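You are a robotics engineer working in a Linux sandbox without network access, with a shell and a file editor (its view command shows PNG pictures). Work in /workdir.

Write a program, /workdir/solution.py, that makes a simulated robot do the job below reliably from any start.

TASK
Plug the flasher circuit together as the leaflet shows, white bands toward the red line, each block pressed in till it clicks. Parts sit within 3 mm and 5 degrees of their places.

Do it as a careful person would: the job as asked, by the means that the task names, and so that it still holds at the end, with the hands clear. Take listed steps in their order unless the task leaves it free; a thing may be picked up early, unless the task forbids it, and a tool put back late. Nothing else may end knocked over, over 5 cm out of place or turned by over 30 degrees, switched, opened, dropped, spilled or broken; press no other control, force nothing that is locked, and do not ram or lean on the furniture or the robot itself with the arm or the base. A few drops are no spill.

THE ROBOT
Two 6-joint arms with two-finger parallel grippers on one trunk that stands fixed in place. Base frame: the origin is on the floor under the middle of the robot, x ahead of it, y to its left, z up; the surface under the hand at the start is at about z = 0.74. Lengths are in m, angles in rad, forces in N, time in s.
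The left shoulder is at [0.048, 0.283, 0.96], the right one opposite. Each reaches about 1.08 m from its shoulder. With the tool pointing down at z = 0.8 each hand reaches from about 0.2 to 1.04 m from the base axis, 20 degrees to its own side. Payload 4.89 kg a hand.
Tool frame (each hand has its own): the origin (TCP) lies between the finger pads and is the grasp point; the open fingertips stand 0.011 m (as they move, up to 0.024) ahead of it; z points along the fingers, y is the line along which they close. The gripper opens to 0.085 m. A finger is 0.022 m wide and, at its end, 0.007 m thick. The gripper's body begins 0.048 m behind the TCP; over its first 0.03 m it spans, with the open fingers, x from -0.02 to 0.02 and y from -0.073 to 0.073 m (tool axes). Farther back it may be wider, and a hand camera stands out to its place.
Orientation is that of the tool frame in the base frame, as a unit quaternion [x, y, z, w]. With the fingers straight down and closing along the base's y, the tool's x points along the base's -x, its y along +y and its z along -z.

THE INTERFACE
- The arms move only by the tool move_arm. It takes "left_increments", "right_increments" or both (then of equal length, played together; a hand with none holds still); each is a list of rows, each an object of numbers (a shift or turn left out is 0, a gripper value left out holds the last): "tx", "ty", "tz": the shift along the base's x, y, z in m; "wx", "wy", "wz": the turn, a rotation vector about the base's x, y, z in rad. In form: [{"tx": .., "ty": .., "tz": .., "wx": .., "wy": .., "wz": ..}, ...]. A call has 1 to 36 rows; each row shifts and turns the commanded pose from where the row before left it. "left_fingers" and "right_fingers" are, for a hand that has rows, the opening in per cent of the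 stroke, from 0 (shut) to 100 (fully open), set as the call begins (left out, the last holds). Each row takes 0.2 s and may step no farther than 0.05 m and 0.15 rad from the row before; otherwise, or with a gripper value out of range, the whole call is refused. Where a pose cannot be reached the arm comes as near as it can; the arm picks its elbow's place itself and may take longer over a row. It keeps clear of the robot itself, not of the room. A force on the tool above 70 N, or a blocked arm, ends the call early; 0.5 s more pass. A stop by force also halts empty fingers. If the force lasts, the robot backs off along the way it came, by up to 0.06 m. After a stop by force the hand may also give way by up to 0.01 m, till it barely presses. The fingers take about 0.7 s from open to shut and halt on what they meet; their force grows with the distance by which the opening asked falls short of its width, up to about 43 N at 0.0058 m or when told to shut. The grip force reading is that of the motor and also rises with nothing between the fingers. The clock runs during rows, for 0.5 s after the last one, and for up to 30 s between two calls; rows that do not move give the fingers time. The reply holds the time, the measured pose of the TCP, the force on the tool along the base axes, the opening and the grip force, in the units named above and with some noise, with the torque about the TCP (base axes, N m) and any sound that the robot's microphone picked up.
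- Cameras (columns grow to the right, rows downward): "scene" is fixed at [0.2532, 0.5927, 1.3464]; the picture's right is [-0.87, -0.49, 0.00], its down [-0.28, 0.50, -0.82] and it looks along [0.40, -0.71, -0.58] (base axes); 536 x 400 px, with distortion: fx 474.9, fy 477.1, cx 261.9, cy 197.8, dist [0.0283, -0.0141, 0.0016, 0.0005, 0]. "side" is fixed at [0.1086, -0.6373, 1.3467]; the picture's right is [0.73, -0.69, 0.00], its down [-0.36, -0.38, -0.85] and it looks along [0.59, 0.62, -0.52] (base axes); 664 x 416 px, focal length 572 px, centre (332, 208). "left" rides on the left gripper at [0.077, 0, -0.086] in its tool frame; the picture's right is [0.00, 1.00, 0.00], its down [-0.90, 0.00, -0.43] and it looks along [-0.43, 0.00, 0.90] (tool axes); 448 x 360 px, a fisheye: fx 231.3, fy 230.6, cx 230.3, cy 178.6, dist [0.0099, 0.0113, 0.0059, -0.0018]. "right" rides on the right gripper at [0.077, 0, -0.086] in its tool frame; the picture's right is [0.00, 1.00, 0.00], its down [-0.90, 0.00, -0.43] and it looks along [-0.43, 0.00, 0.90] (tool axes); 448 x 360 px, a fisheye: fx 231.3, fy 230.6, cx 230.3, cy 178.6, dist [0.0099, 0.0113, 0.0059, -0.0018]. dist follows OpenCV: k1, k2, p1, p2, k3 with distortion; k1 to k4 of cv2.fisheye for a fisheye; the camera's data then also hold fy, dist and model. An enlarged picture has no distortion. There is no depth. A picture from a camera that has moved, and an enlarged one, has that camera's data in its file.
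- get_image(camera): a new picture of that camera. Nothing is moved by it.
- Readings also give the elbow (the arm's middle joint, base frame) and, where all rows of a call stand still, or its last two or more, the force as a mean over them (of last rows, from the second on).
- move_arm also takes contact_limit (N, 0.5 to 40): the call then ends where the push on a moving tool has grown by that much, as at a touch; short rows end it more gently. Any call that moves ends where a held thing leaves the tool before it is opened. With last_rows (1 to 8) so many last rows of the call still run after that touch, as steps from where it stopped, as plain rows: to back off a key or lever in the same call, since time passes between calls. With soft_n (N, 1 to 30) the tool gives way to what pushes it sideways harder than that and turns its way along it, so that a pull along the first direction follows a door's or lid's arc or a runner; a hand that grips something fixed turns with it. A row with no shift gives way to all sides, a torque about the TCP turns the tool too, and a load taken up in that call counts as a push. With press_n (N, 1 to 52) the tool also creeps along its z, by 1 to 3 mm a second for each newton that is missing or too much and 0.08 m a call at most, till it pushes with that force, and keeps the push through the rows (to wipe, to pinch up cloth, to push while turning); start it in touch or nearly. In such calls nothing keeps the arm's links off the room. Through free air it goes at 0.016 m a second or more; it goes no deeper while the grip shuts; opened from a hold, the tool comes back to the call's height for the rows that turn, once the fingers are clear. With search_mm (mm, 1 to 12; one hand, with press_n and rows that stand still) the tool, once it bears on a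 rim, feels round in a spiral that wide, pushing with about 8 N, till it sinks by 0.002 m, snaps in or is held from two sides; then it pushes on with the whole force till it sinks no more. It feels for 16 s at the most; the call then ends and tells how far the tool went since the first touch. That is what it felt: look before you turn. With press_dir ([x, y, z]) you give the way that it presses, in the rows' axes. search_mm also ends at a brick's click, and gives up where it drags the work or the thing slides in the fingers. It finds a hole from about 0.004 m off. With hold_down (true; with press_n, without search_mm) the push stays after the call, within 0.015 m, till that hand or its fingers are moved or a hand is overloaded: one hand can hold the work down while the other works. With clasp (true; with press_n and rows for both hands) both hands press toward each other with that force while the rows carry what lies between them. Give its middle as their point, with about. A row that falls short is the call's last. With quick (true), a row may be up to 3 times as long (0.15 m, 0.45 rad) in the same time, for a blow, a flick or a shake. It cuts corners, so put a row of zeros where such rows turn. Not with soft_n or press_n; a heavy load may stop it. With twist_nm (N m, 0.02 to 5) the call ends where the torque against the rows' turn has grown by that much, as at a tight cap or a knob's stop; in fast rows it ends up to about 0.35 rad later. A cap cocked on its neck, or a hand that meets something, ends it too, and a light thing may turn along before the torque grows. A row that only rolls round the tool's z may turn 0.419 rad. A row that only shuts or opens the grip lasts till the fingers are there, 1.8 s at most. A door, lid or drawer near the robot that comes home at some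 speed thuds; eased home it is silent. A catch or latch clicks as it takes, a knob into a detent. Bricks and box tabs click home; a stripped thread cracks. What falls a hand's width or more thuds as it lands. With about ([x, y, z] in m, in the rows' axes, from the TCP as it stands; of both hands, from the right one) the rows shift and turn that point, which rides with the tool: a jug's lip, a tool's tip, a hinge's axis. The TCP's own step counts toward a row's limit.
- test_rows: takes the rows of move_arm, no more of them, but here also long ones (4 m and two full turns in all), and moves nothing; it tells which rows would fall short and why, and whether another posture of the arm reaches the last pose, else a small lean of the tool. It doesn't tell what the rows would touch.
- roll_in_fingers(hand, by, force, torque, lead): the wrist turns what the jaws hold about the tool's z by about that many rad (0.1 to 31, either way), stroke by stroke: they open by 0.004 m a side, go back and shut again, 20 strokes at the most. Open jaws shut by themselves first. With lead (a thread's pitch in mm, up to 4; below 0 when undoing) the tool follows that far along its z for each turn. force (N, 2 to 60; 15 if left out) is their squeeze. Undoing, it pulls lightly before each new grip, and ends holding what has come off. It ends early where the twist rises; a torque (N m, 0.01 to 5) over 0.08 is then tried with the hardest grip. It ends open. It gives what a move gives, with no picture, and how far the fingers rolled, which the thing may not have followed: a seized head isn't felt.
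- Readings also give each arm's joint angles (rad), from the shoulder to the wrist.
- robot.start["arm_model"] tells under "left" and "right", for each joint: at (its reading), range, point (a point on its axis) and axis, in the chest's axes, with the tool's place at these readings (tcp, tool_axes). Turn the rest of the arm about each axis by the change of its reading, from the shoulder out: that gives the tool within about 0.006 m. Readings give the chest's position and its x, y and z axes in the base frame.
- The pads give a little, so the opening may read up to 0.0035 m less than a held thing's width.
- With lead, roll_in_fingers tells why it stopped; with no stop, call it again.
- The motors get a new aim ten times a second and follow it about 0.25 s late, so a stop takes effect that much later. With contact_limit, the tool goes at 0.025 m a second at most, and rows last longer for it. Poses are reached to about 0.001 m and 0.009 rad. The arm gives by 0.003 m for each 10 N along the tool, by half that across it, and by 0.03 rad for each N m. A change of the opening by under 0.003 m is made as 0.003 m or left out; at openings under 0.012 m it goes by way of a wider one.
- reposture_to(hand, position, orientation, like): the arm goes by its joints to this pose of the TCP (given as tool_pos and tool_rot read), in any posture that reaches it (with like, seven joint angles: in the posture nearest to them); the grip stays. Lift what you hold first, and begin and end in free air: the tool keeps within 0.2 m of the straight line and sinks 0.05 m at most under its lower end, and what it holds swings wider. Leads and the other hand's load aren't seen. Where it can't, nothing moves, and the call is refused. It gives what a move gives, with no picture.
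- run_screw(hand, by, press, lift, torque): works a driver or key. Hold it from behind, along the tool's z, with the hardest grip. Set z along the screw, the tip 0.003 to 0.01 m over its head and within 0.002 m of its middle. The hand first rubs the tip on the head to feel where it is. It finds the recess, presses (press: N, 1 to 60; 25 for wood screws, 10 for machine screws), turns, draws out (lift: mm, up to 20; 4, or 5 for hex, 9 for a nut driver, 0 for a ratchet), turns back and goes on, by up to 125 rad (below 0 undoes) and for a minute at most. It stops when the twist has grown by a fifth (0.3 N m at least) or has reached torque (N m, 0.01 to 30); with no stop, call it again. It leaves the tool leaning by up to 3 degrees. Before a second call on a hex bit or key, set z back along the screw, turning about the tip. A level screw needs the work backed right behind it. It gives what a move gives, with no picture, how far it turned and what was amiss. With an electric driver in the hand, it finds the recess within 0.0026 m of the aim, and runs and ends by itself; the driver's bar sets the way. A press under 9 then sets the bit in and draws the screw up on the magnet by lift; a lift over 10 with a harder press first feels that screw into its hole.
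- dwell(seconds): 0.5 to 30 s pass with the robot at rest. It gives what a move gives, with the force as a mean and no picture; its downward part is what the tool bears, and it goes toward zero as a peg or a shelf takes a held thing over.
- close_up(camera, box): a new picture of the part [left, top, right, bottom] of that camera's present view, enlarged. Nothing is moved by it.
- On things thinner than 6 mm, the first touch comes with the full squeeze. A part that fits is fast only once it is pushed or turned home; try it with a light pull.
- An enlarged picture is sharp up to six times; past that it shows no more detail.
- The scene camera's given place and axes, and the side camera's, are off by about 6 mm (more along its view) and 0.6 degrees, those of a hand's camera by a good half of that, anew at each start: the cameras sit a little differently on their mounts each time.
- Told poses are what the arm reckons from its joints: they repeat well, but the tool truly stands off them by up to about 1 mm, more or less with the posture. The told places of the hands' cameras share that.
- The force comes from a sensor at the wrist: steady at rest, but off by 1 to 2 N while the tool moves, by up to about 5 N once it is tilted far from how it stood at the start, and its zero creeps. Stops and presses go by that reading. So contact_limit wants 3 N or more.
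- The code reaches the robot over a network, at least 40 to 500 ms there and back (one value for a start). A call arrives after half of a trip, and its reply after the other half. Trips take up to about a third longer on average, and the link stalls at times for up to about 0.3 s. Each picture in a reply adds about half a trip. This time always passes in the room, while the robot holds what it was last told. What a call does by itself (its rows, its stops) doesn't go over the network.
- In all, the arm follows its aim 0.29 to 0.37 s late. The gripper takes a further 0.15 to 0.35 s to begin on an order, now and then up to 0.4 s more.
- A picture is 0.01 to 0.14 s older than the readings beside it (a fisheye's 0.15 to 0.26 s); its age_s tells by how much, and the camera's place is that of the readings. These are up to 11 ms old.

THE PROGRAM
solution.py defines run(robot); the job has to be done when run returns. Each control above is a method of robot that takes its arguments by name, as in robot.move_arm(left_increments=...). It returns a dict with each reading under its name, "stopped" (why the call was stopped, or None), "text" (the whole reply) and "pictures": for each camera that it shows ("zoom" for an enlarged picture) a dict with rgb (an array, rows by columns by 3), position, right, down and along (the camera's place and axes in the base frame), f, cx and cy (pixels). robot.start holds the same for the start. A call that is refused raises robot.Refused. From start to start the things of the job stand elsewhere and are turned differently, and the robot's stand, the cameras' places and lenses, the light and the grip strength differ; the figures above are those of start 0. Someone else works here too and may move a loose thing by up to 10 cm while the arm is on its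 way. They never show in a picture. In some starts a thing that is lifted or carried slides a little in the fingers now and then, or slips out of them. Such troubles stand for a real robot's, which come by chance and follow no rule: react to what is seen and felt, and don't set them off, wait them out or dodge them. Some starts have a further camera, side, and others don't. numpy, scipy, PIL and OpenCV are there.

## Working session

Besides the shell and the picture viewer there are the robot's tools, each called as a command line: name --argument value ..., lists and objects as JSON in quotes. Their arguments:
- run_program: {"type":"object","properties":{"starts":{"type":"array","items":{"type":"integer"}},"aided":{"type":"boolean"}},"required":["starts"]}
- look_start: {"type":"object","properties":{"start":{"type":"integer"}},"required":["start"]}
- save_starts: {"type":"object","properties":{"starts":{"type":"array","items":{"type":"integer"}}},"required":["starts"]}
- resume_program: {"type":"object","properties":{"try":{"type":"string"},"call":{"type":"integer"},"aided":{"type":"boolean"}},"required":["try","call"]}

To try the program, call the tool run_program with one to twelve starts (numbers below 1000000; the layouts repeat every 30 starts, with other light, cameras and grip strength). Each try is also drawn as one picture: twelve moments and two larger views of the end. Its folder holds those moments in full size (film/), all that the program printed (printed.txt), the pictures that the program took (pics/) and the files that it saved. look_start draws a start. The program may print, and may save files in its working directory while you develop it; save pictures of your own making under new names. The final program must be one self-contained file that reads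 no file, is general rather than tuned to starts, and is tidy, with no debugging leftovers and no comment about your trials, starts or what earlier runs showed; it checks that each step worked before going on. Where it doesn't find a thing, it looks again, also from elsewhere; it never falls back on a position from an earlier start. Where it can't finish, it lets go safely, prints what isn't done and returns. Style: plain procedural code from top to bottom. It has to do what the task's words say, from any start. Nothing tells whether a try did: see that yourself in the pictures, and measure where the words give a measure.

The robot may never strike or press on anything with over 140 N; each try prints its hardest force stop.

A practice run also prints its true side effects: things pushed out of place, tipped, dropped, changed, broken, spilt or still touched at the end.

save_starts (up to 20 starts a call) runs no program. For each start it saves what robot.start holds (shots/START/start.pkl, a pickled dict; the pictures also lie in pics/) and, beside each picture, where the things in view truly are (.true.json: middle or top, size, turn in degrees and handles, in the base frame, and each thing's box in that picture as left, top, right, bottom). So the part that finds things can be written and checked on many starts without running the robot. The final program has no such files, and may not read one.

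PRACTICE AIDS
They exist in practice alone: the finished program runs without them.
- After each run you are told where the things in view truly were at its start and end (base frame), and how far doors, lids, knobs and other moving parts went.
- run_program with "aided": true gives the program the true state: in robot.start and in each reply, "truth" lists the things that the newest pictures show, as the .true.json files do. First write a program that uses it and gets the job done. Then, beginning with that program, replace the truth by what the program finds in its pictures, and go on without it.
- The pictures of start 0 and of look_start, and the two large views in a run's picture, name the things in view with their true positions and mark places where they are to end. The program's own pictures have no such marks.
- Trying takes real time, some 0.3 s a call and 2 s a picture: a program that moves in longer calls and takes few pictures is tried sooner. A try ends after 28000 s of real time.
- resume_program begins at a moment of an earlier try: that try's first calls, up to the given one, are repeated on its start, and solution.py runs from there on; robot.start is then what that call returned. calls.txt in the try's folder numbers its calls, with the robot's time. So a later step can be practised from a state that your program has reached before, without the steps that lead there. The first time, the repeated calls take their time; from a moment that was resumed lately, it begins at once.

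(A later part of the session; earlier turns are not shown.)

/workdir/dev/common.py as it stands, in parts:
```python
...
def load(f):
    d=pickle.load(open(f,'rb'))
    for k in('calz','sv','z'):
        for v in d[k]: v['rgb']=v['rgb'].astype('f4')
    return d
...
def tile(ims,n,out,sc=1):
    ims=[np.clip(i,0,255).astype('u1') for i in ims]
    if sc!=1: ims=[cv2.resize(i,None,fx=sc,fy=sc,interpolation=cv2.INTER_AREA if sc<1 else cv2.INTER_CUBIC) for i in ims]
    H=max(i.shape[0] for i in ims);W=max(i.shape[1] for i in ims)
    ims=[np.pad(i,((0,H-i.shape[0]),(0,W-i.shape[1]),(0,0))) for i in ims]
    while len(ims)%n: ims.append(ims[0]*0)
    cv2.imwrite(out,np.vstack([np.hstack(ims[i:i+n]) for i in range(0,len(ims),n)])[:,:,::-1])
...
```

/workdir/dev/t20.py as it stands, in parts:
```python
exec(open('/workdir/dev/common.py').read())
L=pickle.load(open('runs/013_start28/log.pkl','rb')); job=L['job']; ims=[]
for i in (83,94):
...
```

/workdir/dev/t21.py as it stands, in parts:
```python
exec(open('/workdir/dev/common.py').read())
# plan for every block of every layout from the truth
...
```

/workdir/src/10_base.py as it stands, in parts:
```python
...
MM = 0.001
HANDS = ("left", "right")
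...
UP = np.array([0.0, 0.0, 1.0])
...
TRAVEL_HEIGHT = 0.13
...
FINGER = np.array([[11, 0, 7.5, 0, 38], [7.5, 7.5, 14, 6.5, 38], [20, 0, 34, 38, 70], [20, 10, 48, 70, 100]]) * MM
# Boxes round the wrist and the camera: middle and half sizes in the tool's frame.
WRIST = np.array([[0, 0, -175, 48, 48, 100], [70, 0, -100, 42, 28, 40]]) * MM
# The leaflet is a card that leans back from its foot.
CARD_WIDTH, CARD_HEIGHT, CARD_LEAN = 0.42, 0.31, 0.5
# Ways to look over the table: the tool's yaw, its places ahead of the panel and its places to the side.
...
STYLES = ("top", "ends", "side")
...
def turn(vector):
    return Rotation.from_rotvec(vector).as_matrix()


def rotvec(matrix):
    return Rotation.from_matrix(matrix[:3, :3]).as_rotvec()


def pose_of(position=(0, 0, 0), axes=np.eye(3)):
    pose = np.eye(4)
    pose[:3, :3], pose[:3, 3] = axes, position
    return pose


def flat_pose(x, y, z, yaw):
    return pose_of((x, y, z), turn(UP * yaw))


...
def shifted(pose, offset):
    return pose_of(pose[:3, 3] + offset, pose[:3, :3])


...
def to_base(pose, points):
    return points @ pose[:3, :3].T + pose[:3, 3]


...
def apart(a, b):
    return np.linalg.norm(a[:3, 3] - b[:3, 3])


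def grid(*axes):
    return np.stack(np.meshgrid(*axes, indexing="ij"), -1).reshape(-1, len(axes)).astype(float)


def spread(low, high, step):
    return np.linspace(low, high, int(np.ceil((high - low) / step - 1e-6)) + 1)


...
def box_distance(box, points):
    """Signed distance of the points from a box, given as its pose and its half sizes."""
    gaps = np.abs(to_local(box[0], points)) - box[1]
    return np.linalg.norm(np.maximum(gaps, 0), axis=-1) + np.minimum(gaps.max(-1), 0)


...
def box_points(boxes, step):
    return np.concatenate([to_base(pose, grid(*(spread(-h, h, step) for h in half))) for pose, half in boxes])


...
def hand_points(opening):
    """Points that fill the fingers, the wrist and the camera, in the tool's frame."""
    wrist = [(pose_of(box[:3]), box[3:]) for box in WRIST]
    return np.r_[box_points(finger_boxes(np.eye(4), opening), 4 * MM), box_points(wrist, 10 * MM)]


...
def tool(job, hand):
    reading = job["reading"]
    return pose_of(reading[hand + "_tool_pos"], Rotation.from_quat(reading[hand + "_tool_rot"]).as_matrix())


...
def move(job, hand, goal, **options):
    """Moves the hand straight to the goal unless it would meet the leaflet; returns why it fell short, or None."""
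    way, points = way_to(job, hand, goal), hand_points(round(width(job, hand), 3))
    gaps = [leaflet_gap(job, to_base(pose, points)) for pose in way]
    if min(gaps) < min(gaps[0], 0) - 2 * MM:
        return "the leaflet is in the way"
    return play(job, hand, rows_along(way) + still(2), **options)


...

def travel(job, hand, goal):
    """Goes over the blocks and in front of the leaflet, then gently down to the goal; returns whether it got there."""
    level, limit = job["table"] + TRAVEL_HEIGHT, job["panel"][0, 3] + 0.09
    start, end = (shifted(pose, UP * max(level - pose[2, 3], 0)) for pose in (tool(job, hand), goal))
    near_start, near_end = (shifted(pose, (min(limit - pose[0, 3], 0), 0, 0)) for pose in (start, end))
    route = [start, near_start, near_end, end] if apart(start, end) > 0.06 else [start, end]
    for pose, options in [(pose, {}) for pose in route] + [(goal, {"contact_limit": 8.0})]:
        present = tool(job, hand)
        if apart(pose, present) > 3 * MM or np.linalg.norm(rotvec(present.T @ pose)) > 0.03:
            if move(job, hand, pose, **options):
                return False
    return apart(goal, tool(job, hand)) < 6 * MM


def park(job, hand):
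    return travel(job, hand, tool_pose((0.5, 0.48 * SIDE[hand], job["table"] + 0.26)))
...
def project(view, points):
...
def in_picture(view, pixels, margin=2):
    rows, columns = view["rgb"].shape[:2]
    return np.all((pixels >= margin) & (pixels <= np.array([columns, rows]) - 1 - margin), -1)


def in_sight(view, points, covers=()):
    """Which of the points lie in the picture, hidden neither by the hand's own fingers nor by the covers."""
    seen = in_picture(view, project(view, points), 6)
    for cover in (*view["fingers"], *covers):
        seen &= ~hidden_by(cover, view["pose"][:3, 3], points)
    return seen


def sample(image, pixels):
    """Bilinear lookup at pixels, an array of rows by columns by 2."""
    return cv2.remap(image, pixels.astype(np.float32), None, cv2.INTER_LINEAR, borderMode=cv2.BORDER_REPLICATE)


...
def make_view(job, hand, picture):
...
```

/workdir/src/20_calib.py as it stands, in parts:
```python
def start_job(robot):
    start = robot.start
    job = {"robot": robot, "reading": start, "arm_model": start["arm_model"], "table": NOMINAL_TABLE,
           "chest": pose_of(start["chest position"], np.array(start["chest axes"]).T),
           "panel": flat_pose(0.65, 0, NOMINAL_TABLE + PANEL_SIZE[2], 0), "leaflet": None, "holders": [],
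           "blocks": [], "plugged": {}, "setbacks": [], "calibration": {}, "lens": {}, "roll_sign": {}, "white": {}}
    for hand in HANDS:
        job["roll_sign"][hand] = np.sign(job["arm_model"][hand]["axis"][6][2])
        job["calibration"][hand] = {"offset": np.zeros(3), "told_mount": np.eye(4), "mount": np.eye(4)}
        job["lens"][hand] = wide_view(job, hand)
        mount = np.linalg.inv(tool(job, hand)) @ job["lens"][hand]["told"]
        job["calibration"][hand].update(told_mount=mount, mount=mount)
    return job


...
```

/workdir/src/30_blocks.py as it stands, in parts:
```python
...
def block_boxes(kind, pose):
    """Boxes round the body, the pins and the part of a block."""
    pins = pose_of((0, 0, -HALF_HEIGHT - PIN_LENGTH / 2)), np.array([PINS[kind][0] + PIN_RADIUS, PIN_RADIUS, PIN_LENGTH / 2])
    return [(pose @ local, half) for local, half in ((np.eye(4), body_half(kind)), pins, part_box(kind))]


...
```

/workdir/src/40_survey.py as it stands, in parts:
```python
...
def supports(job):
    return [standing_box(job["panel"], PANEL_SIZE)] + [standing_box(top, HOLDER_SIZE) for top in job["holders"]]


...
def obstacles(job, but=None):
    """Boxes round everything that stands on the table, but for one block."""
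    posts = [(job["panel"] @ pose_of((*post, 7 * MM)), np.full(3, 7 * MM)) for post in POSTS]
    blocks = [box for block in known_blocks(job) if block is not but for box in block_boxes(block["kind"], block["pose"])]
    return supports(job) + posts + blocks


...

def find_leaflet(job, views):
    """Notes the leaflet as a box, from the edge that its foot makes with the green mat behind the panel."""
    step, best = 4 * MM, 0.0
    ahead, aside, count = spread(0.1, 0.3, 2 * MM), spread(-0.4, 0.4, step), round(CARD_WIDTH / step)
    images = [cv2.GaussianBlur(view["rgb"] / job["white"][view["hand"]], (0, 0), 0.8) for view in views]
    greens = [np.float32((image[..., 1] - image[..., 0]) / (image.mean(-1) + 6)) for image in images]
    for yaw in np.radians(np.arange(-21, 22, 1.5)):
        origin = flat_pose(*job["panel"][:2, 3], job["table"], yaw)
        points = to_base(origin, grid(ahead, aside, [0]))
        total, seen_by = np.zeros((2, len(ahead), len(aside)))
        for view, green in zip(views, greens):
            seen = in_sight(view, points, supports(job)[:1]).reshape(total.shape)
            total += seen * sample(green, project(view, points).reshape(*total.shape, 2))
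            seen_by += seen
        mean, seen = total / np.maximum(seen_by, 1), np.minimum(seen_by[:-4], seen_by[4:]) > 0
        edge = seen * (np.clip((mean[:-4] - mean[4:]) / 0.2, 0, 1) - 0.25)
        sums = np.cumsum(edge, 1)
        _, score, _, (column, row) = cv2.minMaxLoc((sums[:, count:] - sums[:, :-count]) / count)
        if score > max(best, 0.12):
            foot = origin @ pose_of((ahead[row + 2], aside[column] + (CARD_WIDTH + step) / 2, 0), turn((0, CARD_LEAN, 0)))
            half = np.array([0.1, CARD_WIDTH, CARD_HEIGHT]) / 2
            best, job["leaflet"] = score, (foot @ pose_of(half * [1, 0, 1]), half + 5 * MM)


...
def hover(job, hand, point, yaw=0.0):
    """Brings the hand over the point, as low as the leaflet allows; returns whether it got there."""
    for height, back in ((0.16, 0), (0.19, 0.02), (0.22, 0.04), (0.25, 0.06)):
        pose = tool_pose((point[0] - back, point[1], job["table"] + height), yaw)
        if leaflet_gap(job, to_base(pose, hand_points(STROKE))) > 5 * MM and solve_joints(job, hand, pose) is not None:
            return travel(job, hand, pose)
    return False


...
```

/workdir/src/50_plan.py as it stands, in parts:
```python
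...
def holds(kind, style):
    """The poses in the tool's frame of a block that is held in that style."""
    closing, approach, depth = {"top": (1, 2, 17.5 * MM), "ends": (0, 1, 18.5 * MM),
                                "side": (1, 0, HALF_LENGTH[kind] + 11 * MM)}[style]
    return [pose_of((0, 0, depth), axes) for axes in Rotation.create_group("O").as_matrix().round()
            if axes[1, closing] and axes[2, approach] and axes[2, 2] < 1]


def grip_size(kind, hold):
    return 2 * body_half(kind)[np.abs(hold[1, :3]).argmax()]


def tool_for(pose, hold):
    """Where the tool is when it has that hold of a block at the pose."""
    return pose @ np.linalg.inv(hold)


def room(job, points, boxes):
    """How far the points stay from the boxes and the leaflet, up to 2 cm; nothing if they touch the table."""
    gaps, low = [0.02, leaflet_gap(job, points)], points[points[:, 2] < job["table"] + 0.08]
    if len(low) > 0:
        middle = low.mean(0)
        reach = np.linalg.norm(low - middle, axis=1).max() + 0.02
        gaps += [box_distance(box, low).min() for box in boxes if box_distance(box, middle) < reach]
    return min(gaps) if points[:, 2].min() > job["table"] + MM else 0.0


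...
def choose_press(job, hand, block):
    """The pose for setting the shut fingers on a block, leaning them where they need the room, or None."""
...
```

View /workdir/runs/014_start56/film.png

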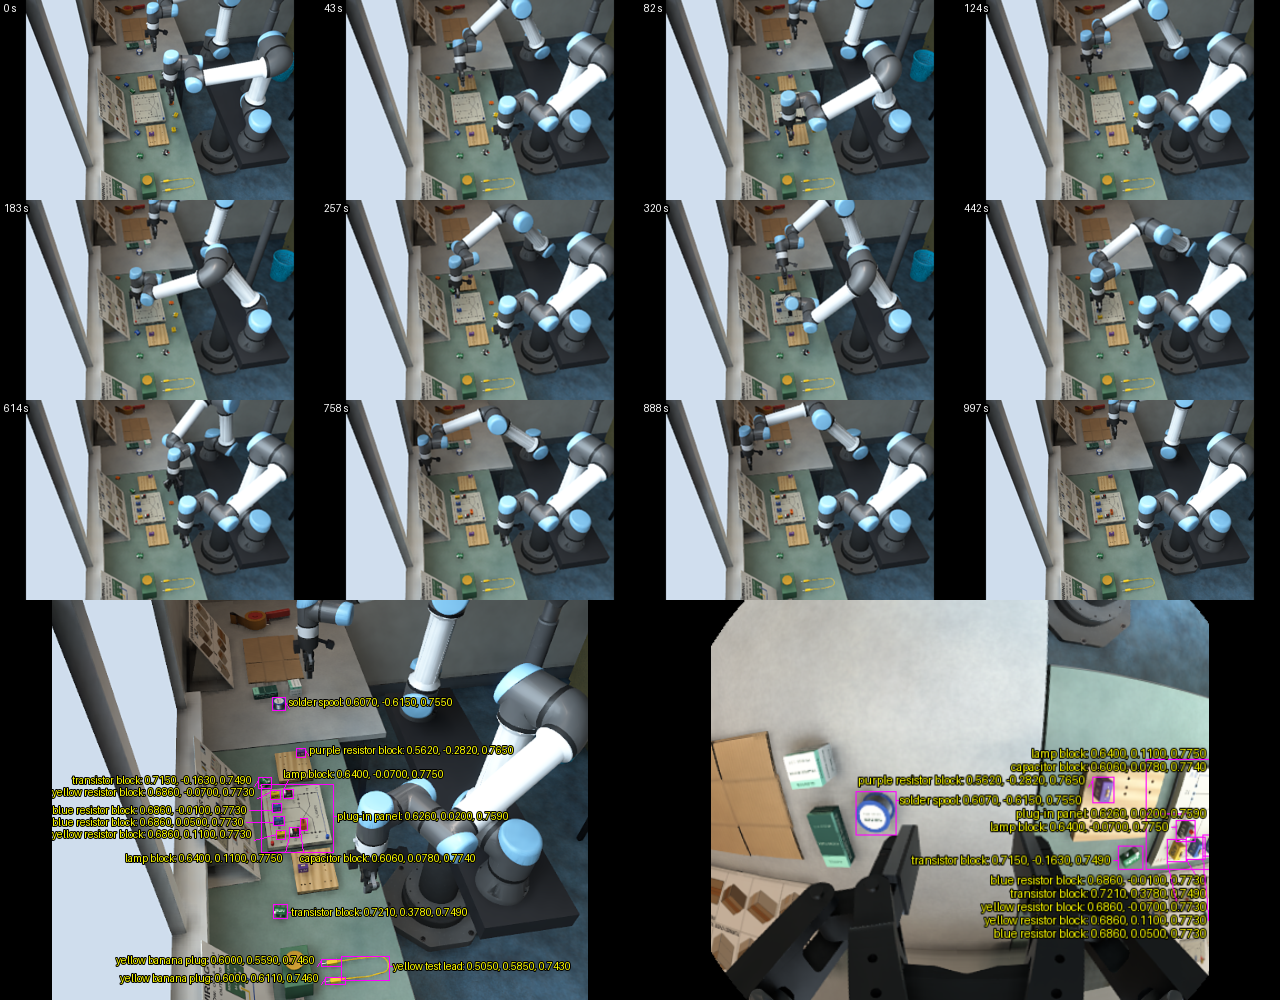

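```bash
cd /workdir && ls runs/014_start56/pics | sed -n 1,400p | grep -v zoom | grep png | tr '\n' ' ' | cut -c1-900; python3 - <<'E'
import json,glob,cv2,numpy as np
ims=[]
for f in sorted(glob.glob('/workdir/runs/014_start56/pics/*_right.json')):
    p=json.load(open(f))
    if p['position'][0]>0.66: print(f[-16:],np.round(p['position'],3),np.round(p['along'],2))
E
```

```text
000_left.png 000_right.png 000_scene.png 000_side.png 001_left.png 002_right.png 007_left.png 042_left.png 048_left.png 053_left.png 058_left.png 061_left.png 066_left.png 070_right.png 073_right.png 077_right.png 083_right.png 086_right.png 090_right.png 096_right.png 132_left.png 135_left.png 147_left.png 182_right.png 185_right.png 188_right.png 191_right.png 205_left.png 239_right.png 242_right.png 255_left.png 259_left.png 291_right.png 294_right.png 306_right.png 337_left.png 340_left.png 353_left.png 384_right.png 387_right.png 398_right.png 401_right.png 432_left.png 435_left.png 438_left.png 441_left.png 455_right.png 463_right.png 470_right.png 477_right.png 484_right.png 504_right.png 520_right.png 535_right.png 551_right.png 566_right.png 582_right.png 598_right.png 613_right.png 
s/077_right.json [ 0.68  -0.099  1.015] [ 0.44  0.01 -0.9 ]
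s/083_right.json [ 0.681 -0.308  1.016] [ 0.43 -0.01 -0.9 ]
s/096_right.json [ 0.675 -0.233  0.987] [ 0.43 -0.01 -0.9 ]
s/384_right.json [ 0.715 -0.07   0.918] [-0.41  0.   -0.91]
s/387_right.json [ 0.717 -0.069  0.895] [-0.42  0.01 -0.91]
s/455_right.json [ 0.734 -0.321  0.987] [ 0.43  0.   -0.9 ]
s/463_right.json [ 0.734 -0.322  0.986] [ 0.43  0.01 -0.9 ]
s/470_right.json [ 0.77  -0.258  1.017] [ 0.43  0.   -0.9 ]
s/477_right.json [ 0.77  -0.259  1.016] [ 0.43  0.01 -0.9 ]
s/484_right.json [ 0.77  -0.26   1.016] [ 0.43  0.01 -0.9 ]
s/504_right.json [ 0.77  -0.258  1.017] [ 0.43 -0.   -0.9 ]
s/520_right.json [ 0.771 -0.258  1.016] [ 0.43  0.01 -0.9 ]
s/535_right.json [ 0.77  -0.258  1.017] [ 0.43  0.   -0.9 ]
s/551_right.json [ 0.77  -0.258  1.017] [ 0.43  0.01 -0.9 ]
s/566_right.json [ 0.769 -0.259  1.016] [ 0.43  0.01 -0.9 ]
s/582_right.json [ 0.77  -0.259  1.016] [ 0.43  0.   -0.9 ]
s/598_right.json [ 0.77  -0.259  1.016] [ 0.43  0.01 -0.9 ]
s/613_right.json [ 0.77  -0.258  1.016] [ 0.43  0.   -0.9 ]
```

View /workdir/runs/014_start56/film/09_758s.png

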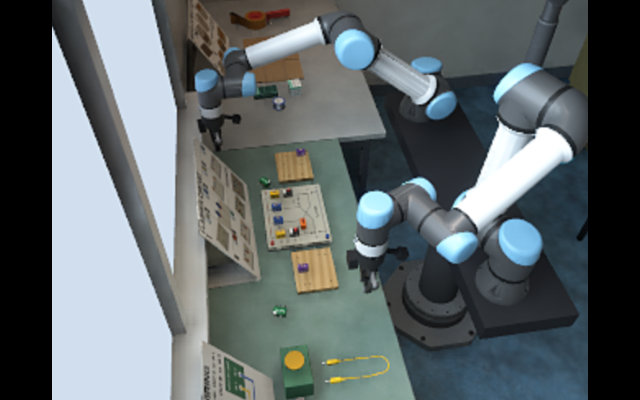

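```bash
cd /workdir && python3 - <<'E'
exec(open('dev/common.py').read())
ims=[cv2.imread(f'runs/014_start56/pics/{n}.png')[:,:,::-1] for n in('077_right','083_right','455_right','470_right','000_right','000_left')]
tile(ims,3,'v/a.png',1.0)
ims=[cv2.imread(f'runs/014_start56/pics/{n}.png')[:,:,::-1] for n in('000_scene','000_side')]
tile(ims,2,'v/b.png',1.0)
E
```

```text
(no output)
```

View /workdir/v/a.png

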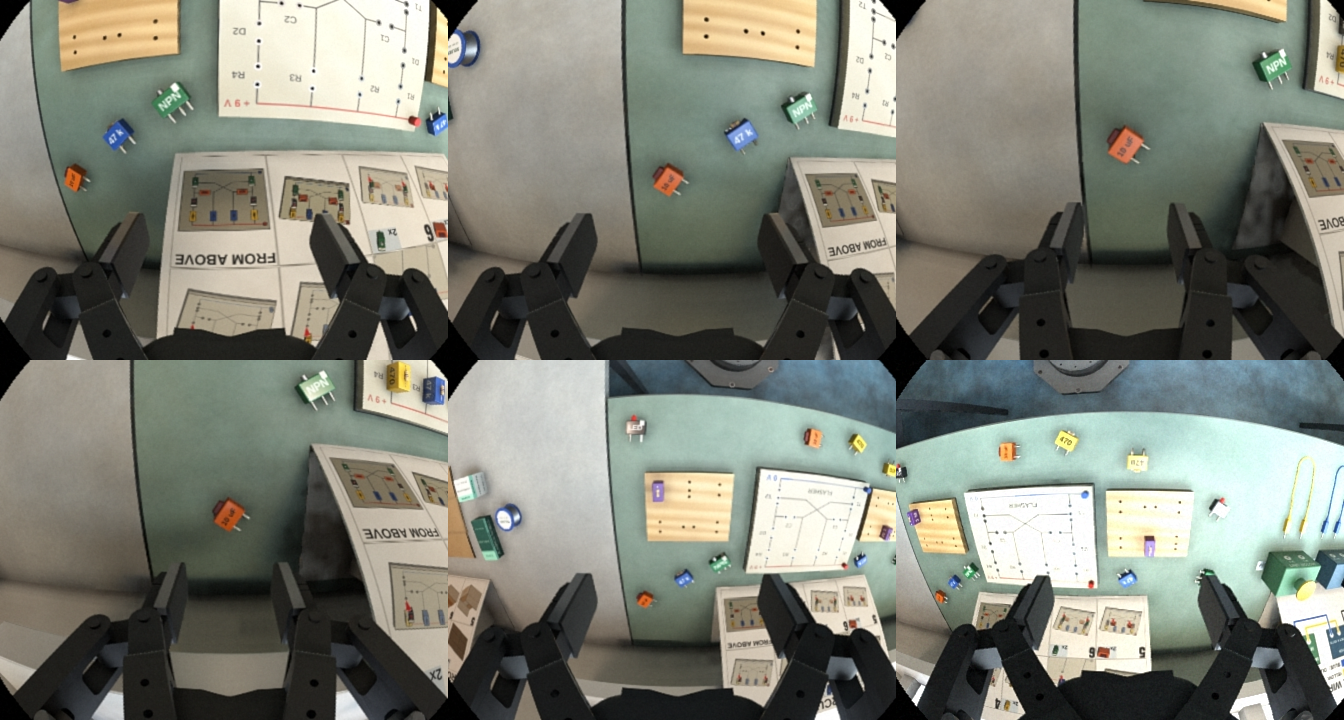

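View /workdir/v/b.png

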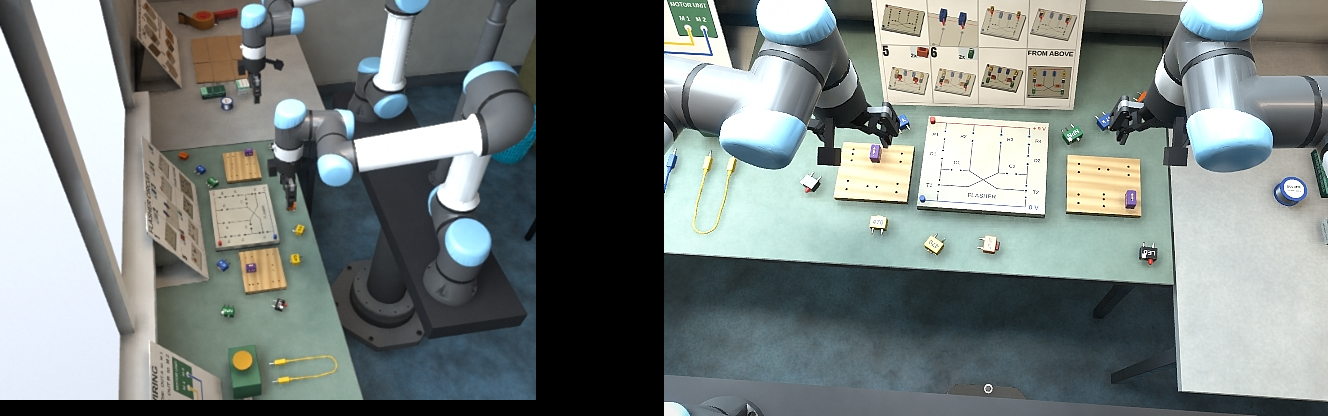

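```bash
cd /workdir && cat > dev/t23.py <<'E'
exec(open('/workdir/dev/common.py').read())
run='runs/014_start56'; L=pickle.load(open(run+'/log.pkl','rb')); job=L['job']; ims=[]
for n in('000_right','470_right','083_right','000_scene','000_side'):
    p=json.load(open(f'{run}/pics/{n}.json')); p['rgb']=cv2.imread(f'{run}/pics/{n}.png')[:,:,::-1]; h=n[4:]
    if h in HANDS: v=make_view(job,h,p)
    else: v={'pose':pose_of(p['position'],np.array([p['right'],p['down'],p['along']]).T),'rgb':p['rgb'].astype('f4'),'fisheye':False,'f':p['f'],'fy':p.get('fy',p['f']),'cx':p['cx'],'cy':p['cy']}
    e=v['pose'][:3,3]; print(n,e)
    # plane z=0.74 as seen from the eye, x rows
    th=np.radians(np.linspace(110,0,880)); ph=np.linspace(-1.2,1.2,260)+(0 if h in HANDS else -1.0 if h=='scene' else 0.5)
    d=np.stack(np.broadcast_arrays(np.sin(th)[:,None],ph[None],-np.cos(th)[:,None]),-1)
    u=project(v,e+d); im=(sample(v['rgb'],u)*in_picture(v,u)[...,None]); im=(255*(im/255)**0.7).astype('u1').copy()
    for a in range(0,111,5): cv2.line(im,(0,880-a*8),(12,880-a*8),(255,0,0)); cv2.putText(im,str(a),(14,884-a*8),0,0.4,(255,255,0))
    ims.append(im)
tile(ims,5,'v/a.png')
E
python3 dev/t23.py
```

```text
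000_right [ 0.4711 -0.2504  1.1443]
470_right [ 0.7751 -0.2592  1.0096]
083_right [ 0.6864 -0.3096  1.0087]
000_scene [0.7521 1.2224 2.1388]
000_side [ 0.1293 -0.0407  1.8094]
```

View /workdir/v/a.png

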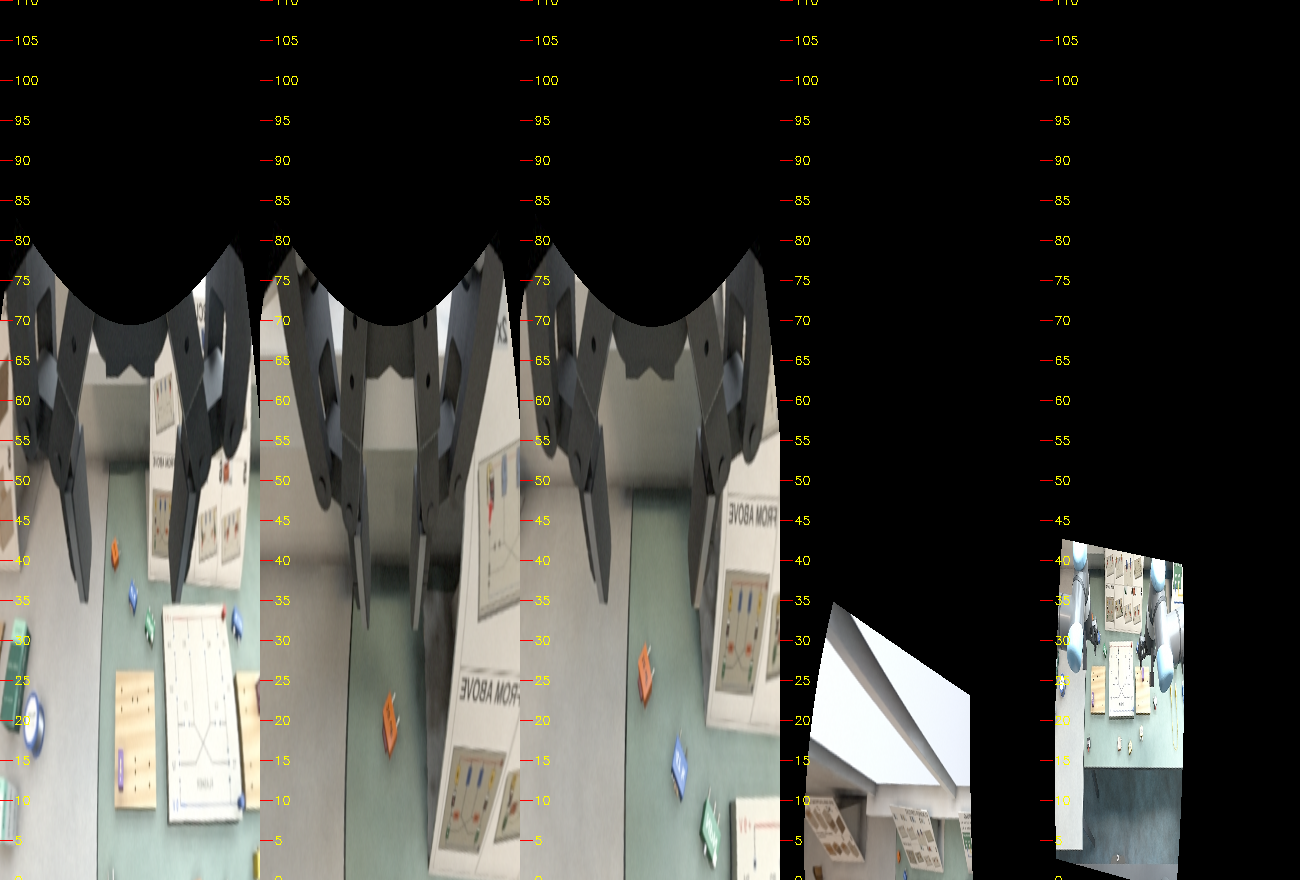

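```bash
cd /workdir && cat >> dev/common.py <<'E'
def logged(run,upto=10**9):
    L=pickle.load(open(f'/workdir/runs/{run}/log.pkl','rb')); job=L['job']; job['blocks']=[]
    for f in L['fits'][:upto]:
        if f['who']=='identify' and f['ok']: job['blocks']=[b for b in job['blocks'] if apart(b['pose'],f['pose'])>0.016]+[{'kind':f['kind'],'pose':f['pose']}]
    return job,L
def wides(run,job):
    out=[]
    job['reading']=dict(job['reading'],left_gripper_width=0.085,right_gripper_width=0.085)
    for f in sorted(glob.glob(f'/workdir/runs/{run}/pics/*_left.json')+glob.glob(f'/workdir/runs/{run}/pics/*_right.json')):
        p=json.load(open(f)); p['rgb']=cv2.imread(f[:-5]+'.png')[:,:,::-1]
        out.append(dict(make_view(job,f.split('_')[-1][:-5],p),name=os.path.basename(f)))
    return out
E
cat > dev/t24.py <<'E'
exec(open('/workdir/dev/common.py').read())
ims=[]
for run,n,p in(('014_start43',16,(0.69,0.25,0.749)),('014_start49',27,(0.471,-0.117,0.749))):
    job,L=logged(run,n); job['plugged']={}
    b=min(job['blocks'],key=lambda b:np.linalg.norm(b['pose'][:3,3]-p)); pr=choose_press(job,'left' if p[1]>0 else 'right',b)
    kind,pose,boxes=b['kind'],b['pose'],obstacles(job,b)
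    grips = [to_base(tool_for(pose, hold), hand_points(grip_size(kind, hold) + 12 * MM)) for style in STYLES for hold in holds(kind, style) if tool_for(pose, hold)[2, 2] < -0.8]
    body = box_points(block_boxes(kind, pose), 3 * MM); body=body[body[:, 2] > body[:, 2].min() + 6 * MM]; H=to_base(pr, hand_points(0.0))
    print(room(job,body,boxes),room(job,H,boxes),[room(job,g,boxes) for g in grips],grips[0][:,2].min()-job['table'])
    im=np.full((600,600,3),255,'u1'); X=lambda P:np.int32((P[:,1::-1]-pose[1::-1,3])*-2000+300)
    for bx in boxes: cv2.polylines(im,[cv2.convexHull(X(box_points([bx],1)))],True,(0,0,0))
    for P,c in((body,(0,0,255)),(grips[0][grips[0][:,2]<0.757],(255,0,0)),(H[H[:,2]<0.765],(0,160,0))):
        for u in X(P): cv2.circle(im,tuple(map(int,u)),1,c)
    ims.append(im)
    for d in(0.012,0.024,0.036,0.06):
        W=[turn(UP*y)[:,0]*d for y in np.arange(12)*np.pi/6]; print(d,[(int(room(job,np.r_[body,H]+w,boxes)*1e3),int(room(job,grips[0]+w,boxes)*1e3)) for w in W])
tile(ims,2,'v/a.png')
E
python3 dev/t24.py; ls runs/014_start47/pics | grep png | tr '\n' ' '; python3 - <<'E'
exec(open('/workdir/dev/common.py').read())
ims=[cv2.imread(f)[:,:,::-1] for f in sorted(glob.glob('/workdir/runs/014_start47/pics/*.png'))[6:]]
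tile(ims,4,'/workdir/v/b.png',0.7)
E
```

```text
0.009305730899650866 0.016760100541479417 [np.float64(-0.006122046981385354), np.float64(-0.006122046981385354)] 0.003786580202024492
0.012 [(20, 5), (19, 4), (15, 0), (9, -6), (3, -7), (-1, -7), (-2, -7), (-1, -7), (3, -7), (9, -6), (15, 0), (19, 4)]
0.024 [(14, -2), (15, 0), (10, 2), (9, -5), (-2, -7), (-8, -7), (-8, -7), (-8, -7), (-1, -7), (7, -6), (10, 5), (17, 0)]
0.036 [(3, -13), (7, -8), (0, 3), (3, -5), (-8, -7), (-8, -7), (-8, -7), (-8, -7), (-2, -7), (-4, -3), (0, 4), (8, -8)]
0.06 [(-15, -30), (-4, -16), (-8, 0), (-1, -7), (-8, -7), (-8, -7), (-8, -7), (-8, -7), (-11, -11), (-11, -11), (-10, -5), (-8, -25)]
0.0032977401101272064 0.01458646963023398 [np.float64(-0.006618671821858402), np.float64(-0.006618671821858402)] 0.0038124346720043167
0.012 [(-8, -7), (-6, -7), (-1, -7), (4, -5), (10, 0), (14, 4), (15, 5), (13, 2), (8, -1), (2, -6), (-3, -7), (-7, -7)]
0.024 [(-8, -7), (-8, -7), (-3, -7), (8, -4), (17, 7), (20, 15), (20, 17), (20, 12), (13, 3), (0, -6), (-8, -7), (-8, -7)]
0.036 [(-8, -7), (-8, -7), (-2, -7), (12, -3), (20, 14), (20, 20), (20, 20), (20, 20), (18, 8), (0, -7), (-8, -7), (-8, -7)]
0.06 [(-8, -7), (-8, -7), (-8, -1), (15, 8), (20, 20), (20, 20), (20, 20), (20, 20), (20, 18), (-2, -7), (-8, -7), (-8, -7)]
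000_left.png 000_right.png 000_scene.png 000_side.png 001_left.png 002_right.png 007_left.png 009_zoom.png 012_zoom.png 014_zoom.png 017_zoom.png 019_zoom.png 022_zoom.png 
```

View /workdir/v/a.png

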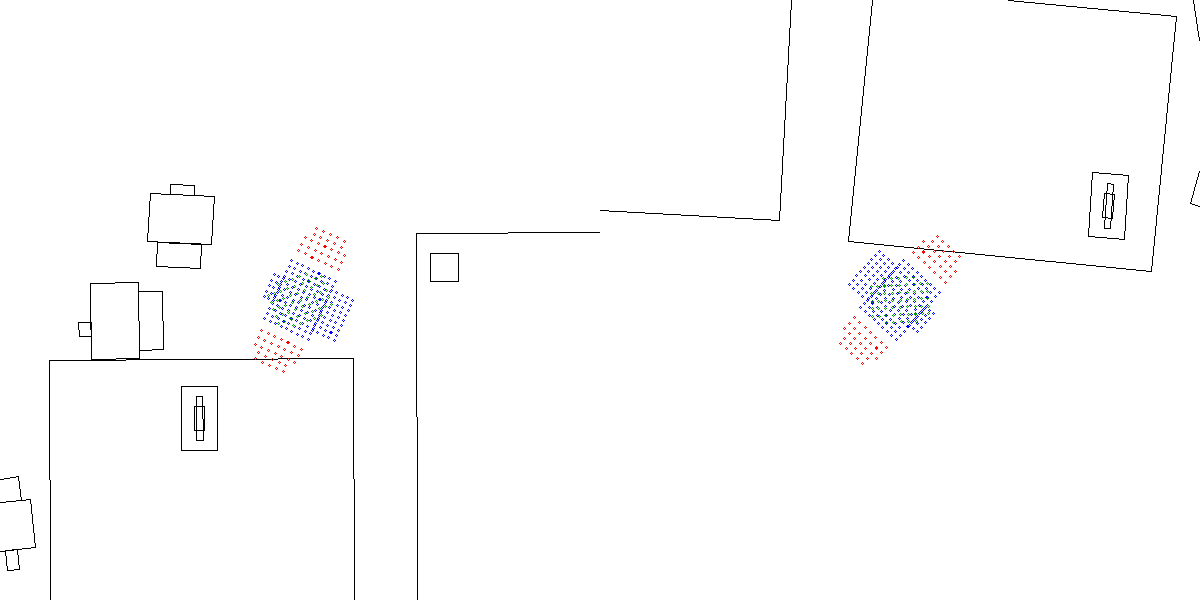

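View /workdir/v/b.png

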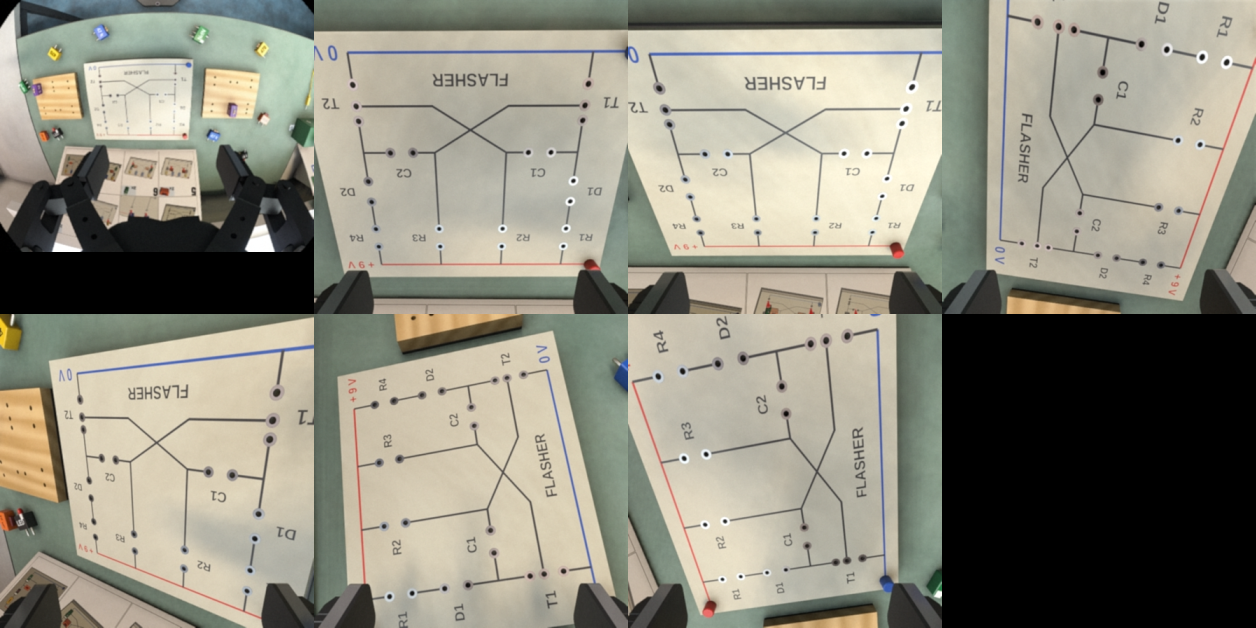

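```bash
cd /workdir && cat > dev/ed.py <<'E'
import re
def sub(path, old, new):
    s=open(path).read()
    assert s.count(old)==1, (path, s.count(old), old[:60])
    open(path,'w').write(s.replace(old,new))
def put(path, name, text):
    s=open(path).read()+'\n\nX'
    m=re.search(r'(?:@functools.cache\n)?def %s\(.*?\n\n\n(?=\S)'%name, s, re.S)
    open(path,'w').write(s.replace(m.group(0),(text.strip('\n')+'\n\n\n') if text else '')[:-1].rstrip('\n')+'\n')
def ren(old,new):
    import glob
    for f in glob.glob('/workdir/src/*.py'):
        s=open(f).read(); open(f,'w').write(s.replace(old,new))
B,C,K,S,P,H,M,T=['/workdir/'+f for f in('src/10_base.py','src/20_calib.py','src/30_blocks.py','src/40_survey.py','src/50_plan.py','src/60_handle.py','src/70_main.py','dev/trace.py')]
E
python3 - <<'E'
exec(open('/workdir/dev/ed.py').read())
sub(B,'WRIST = np.array([[0, 0, -175, 48, 48, 100], [70, 0, -100, 42, 28, 40]]) * MM','WRIST = np.array([[0, 0, -80, 20, 68, 30], [0, 0, -175, 48, 48, 100], [70, 0, -100, 42, 28, 40]]) * MM')
sub(B,'# Boxes round the wrist and the camera:','# Boxes round the knuckles, the wrist and the camera:')
sub(B,'''# The leaflet is a card that leans back from its foot.
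''','''# A window sill overhangs the back of the table, and the leaflet is a card that leans back from its foot.
TABLE_DEPTH, SILL_OVERHANG = 0.6, 0.07
''')
put(B,'leaflet_gap','''
def furniture_gap(job, points):
    return min((box_distance(box, points).min() for box in job["furniture"].values()), default=np.inf)
''')
ren('leaflet_gap','furniture_gap')
sub(B,'unless it would meet the leaflet;','unless it would meet furniture;')
sub(B,'"the leaflet is in the way"','"furniture is in the way"')
sub(C,'"leaflet": None, ','"furniture": {}, ')
put(B,'travel','''
def travel(job, hand, goal):
    """Goes over the blocks and in front of the leaflet, then gently to the goal; returns whether it got there."""
    level, limit = job["table"] + TRAVEL_HEIGHT, job["panel"][0, 3] + 0.1
    start, end = (shifted(pose, UP * max(level - pose[2, 3], 0)) for pose in (tool(job, hand), goal))
    near_start, near_end = (shifted(pose, (min(limit - pose[0, 3], 0), 0, 0)) for pose in (start, end))
    near = apart(start, end) < 0.06 and np.linalg.norm(rotvec(start.T @ end)) < 0.2
    brisk = [start] if near else [start, near_start, near_end]
    for pose, options in [(pose, {}) for pose in brisk] + [(pose, {"contact_limit": 8.0}) for pose in (end, goal)]:
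        present = tool(job, hand)
        if apart(pose, present) > 3 * MM or np.linalg.norm(rotvec(present.T @ pose)) > 0.03:
            if move(job, hand, pose, **options):
                return False
    return apart(goal, tool(job, hand)) < 6 * MM
''')
put(S,'find_leaflet','''
def green_map(job, views, points):
    """How green the table is at a sheet of points, as a mean over the views; nan where none shows it."""
    total, seen_by = np.zeros((2, *points.shape[:2]))
    for view in views:
        colours = sample(view["rgb"], project(view, points)) / job["white"][view["hand"]]
        seen = in_sight(view, points, supports(job)[:1])
        total += seen * (colours[..., 1] - colours[..., 0]) / (colours.mean(-1) + 6)
        seen_by += seen
    return total / np.where(seen_by > 0, seen_by, np.nan)


def find_leaflet(job, views):
    """Notes the leaflet as a box, from the edge that its foot makes with the green table behind the panel."""
    step, best = 4 * MM, 0.12
    ahead, aside, count = spread(0.1, 0.3, 2 * MM), spread(-0.4, 0.4, step), round(CARD_WIDTH / step)
    for yaw in np.radians(np.arange(-21, 22, 1.5)):
        origin = flat_pose(*job["panel"][:2, 3], job["table"], yaw)
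        green = green_map(job, views, to_base(origin, grid(ahead, aside, [0])).reshape(len(ahead), -1, 3))
        sums = np.nancumsum(np.clip((green[:-4] - green[4:]) / 0.2, 0, 1) - 0.25, 1)
        _, score, _, (column, row) = cv2.minMaxLoc((sums[:, count:] - sums[:, :-count]) / count)
        if score > best:
            foot = origin @ pose_of((ahead[row + 2], aside[column] + (CARD_WIDTH + step) / 2, 0), turn((0, CARD_LEAN, 0)))
            half = np.array([0.1, CARD_WIDTH, CARD_HEIGHT]) / 2
            best, job["furniture"]["leaflet"] = score, (foot @ pose_of(half * [1, 0, 1]), half + 5 * MM)


def find_sill(job, views):
    """Notes the table's front and a box for the sill, from where the green top begins and ends."""
    x, y = job["panel"][:2, 3]
    ahead, depth = x + spread(-0.45, 0.55, 4 * MM), round(TABLE_DEPTH / (4 * MM))
    green = green_map(job, views, grid(ahead, y + spread(-0.4, 0.4, 0.01), [job["table"]]).reshape(len(ahead), -1, 3))
    edges = np.nansum(np.clip(green[4:] - green[:-4], -0.15, 0.15), 1)
    job["front"] = ahead[np.argmax(-edges[:-depth] * 0 - edges[depth:]) + 2]
    half = np.array([0.2, 1.0, 0.4])
    job["furniture"]["sill"] = pose_of((job["front"] + TABLE_DEPTH - SILL_OVERHANG + half[0], y, job["table"] + 0.04 + half[2])), half + 5 * MM
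    return ahead, green
''')
sub(S,'    find_leaflet(job, views)\n','    find_leaflet(job, views)\n    find_sill(job, views)\n')
sub(S,'as low as the leaflet allows','as low as the furniture allows')
sub(P,'from the boxes and the leaflet','from the boxes and the furniture')
E
cat > dev/t25.py <<'E'
exec(open('/workdir/dev/common.py').read())
ims=[]
for s in (43,51,45,50,35,56,53,37,39,41,49):
    run=f'014_start{s}'; job,L=logged(run,0); job['furniture']={}
    vs=[v for v in wides(run,job) if abs(v['pose'][2,3]-1.01)<0.015][:12]
    t=time.time(); find_leaflet(job,vs); a,g=find_sill(job,vs); B,h=job['furniture']['leaflet']
    print(s,len(vs),round(job['front'],3),[round(h[0,3],3) for h in job['holders']],to_base(B,(5*MM-h)*[1,0,1])[:2],to_base(job['leaflet'][0],(5*MM-h)*[1,0,1])[:2],round(time.time()-t,1))
    ims.append(cv2.applyColorMap(np.uint8(np.clip(np.nan_to_num(g,nan=-1)*250+80,0,255)),cv2.COLORMAP_TURBO)[::-1,::-1,::-1])
ims=[cv2.resize(i,None,fx=2.5,fy=1.5,interpolation=0) for i in ims]
tile(ims,6,'v/a.png')
E
python3 dev/t25.py
```

```text
43 12 0.391 [np.float64(0.596), np.float64(0.596)] [0.7635 0.051 ] [0.7635 0.0516] 7.3
51 11 0.329 [np.float64(0.746), np.float64(0.746)] [0.9253 0.0431] [0.9256 0.0444] 6.5
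45 12 0.492 [np.float64(0.696), np.float64(0.696)] [ 0.8731 -0.1128] [ 0.8728 -0.1126] 7.2
50 12 0.443 [np.float64(0.647), np.float64(0.646)] [ 0.8252 -0.0261] [ 0.8251 -0.0217] 7.3
35 12 0.224 [np.float64(0.646), np.float64(0.645)] [ 0.8215 -0.0628] [ 0.8205 -0.0641] 7.3
56 12 0.392 [np.float64(0.596), np.float64(0.596)] [0.7739 0.044 ] [0.7725 0.0441] 7.2
53 12 0.447 [np.float64(0.647), np.float64(0.648)] [ 0.8088 -0.0758] [ 0.809  -0.0755] 7.1
37 12 0.181 [np.float64(0.596), np.float64(0.597)] [0.7772 0.003 ] [0.7781 0.0026] 7.1
39 12 0.447 [np.float64(0.628), np.float64(0.646)] [ 0.8127 -0.0698] [ 0.8119 -0.0687] 7.2
41 12 0.169 [np.float64(0.596), np.float64(0.596)] [0.7708 0.0256] [0.7707 0.0259] 7.3
49 12 0.391 [np.float64(0.595), np.float64(0.557)] [0.7605 0.0582] [0.7609 0.0546] 7.3
```

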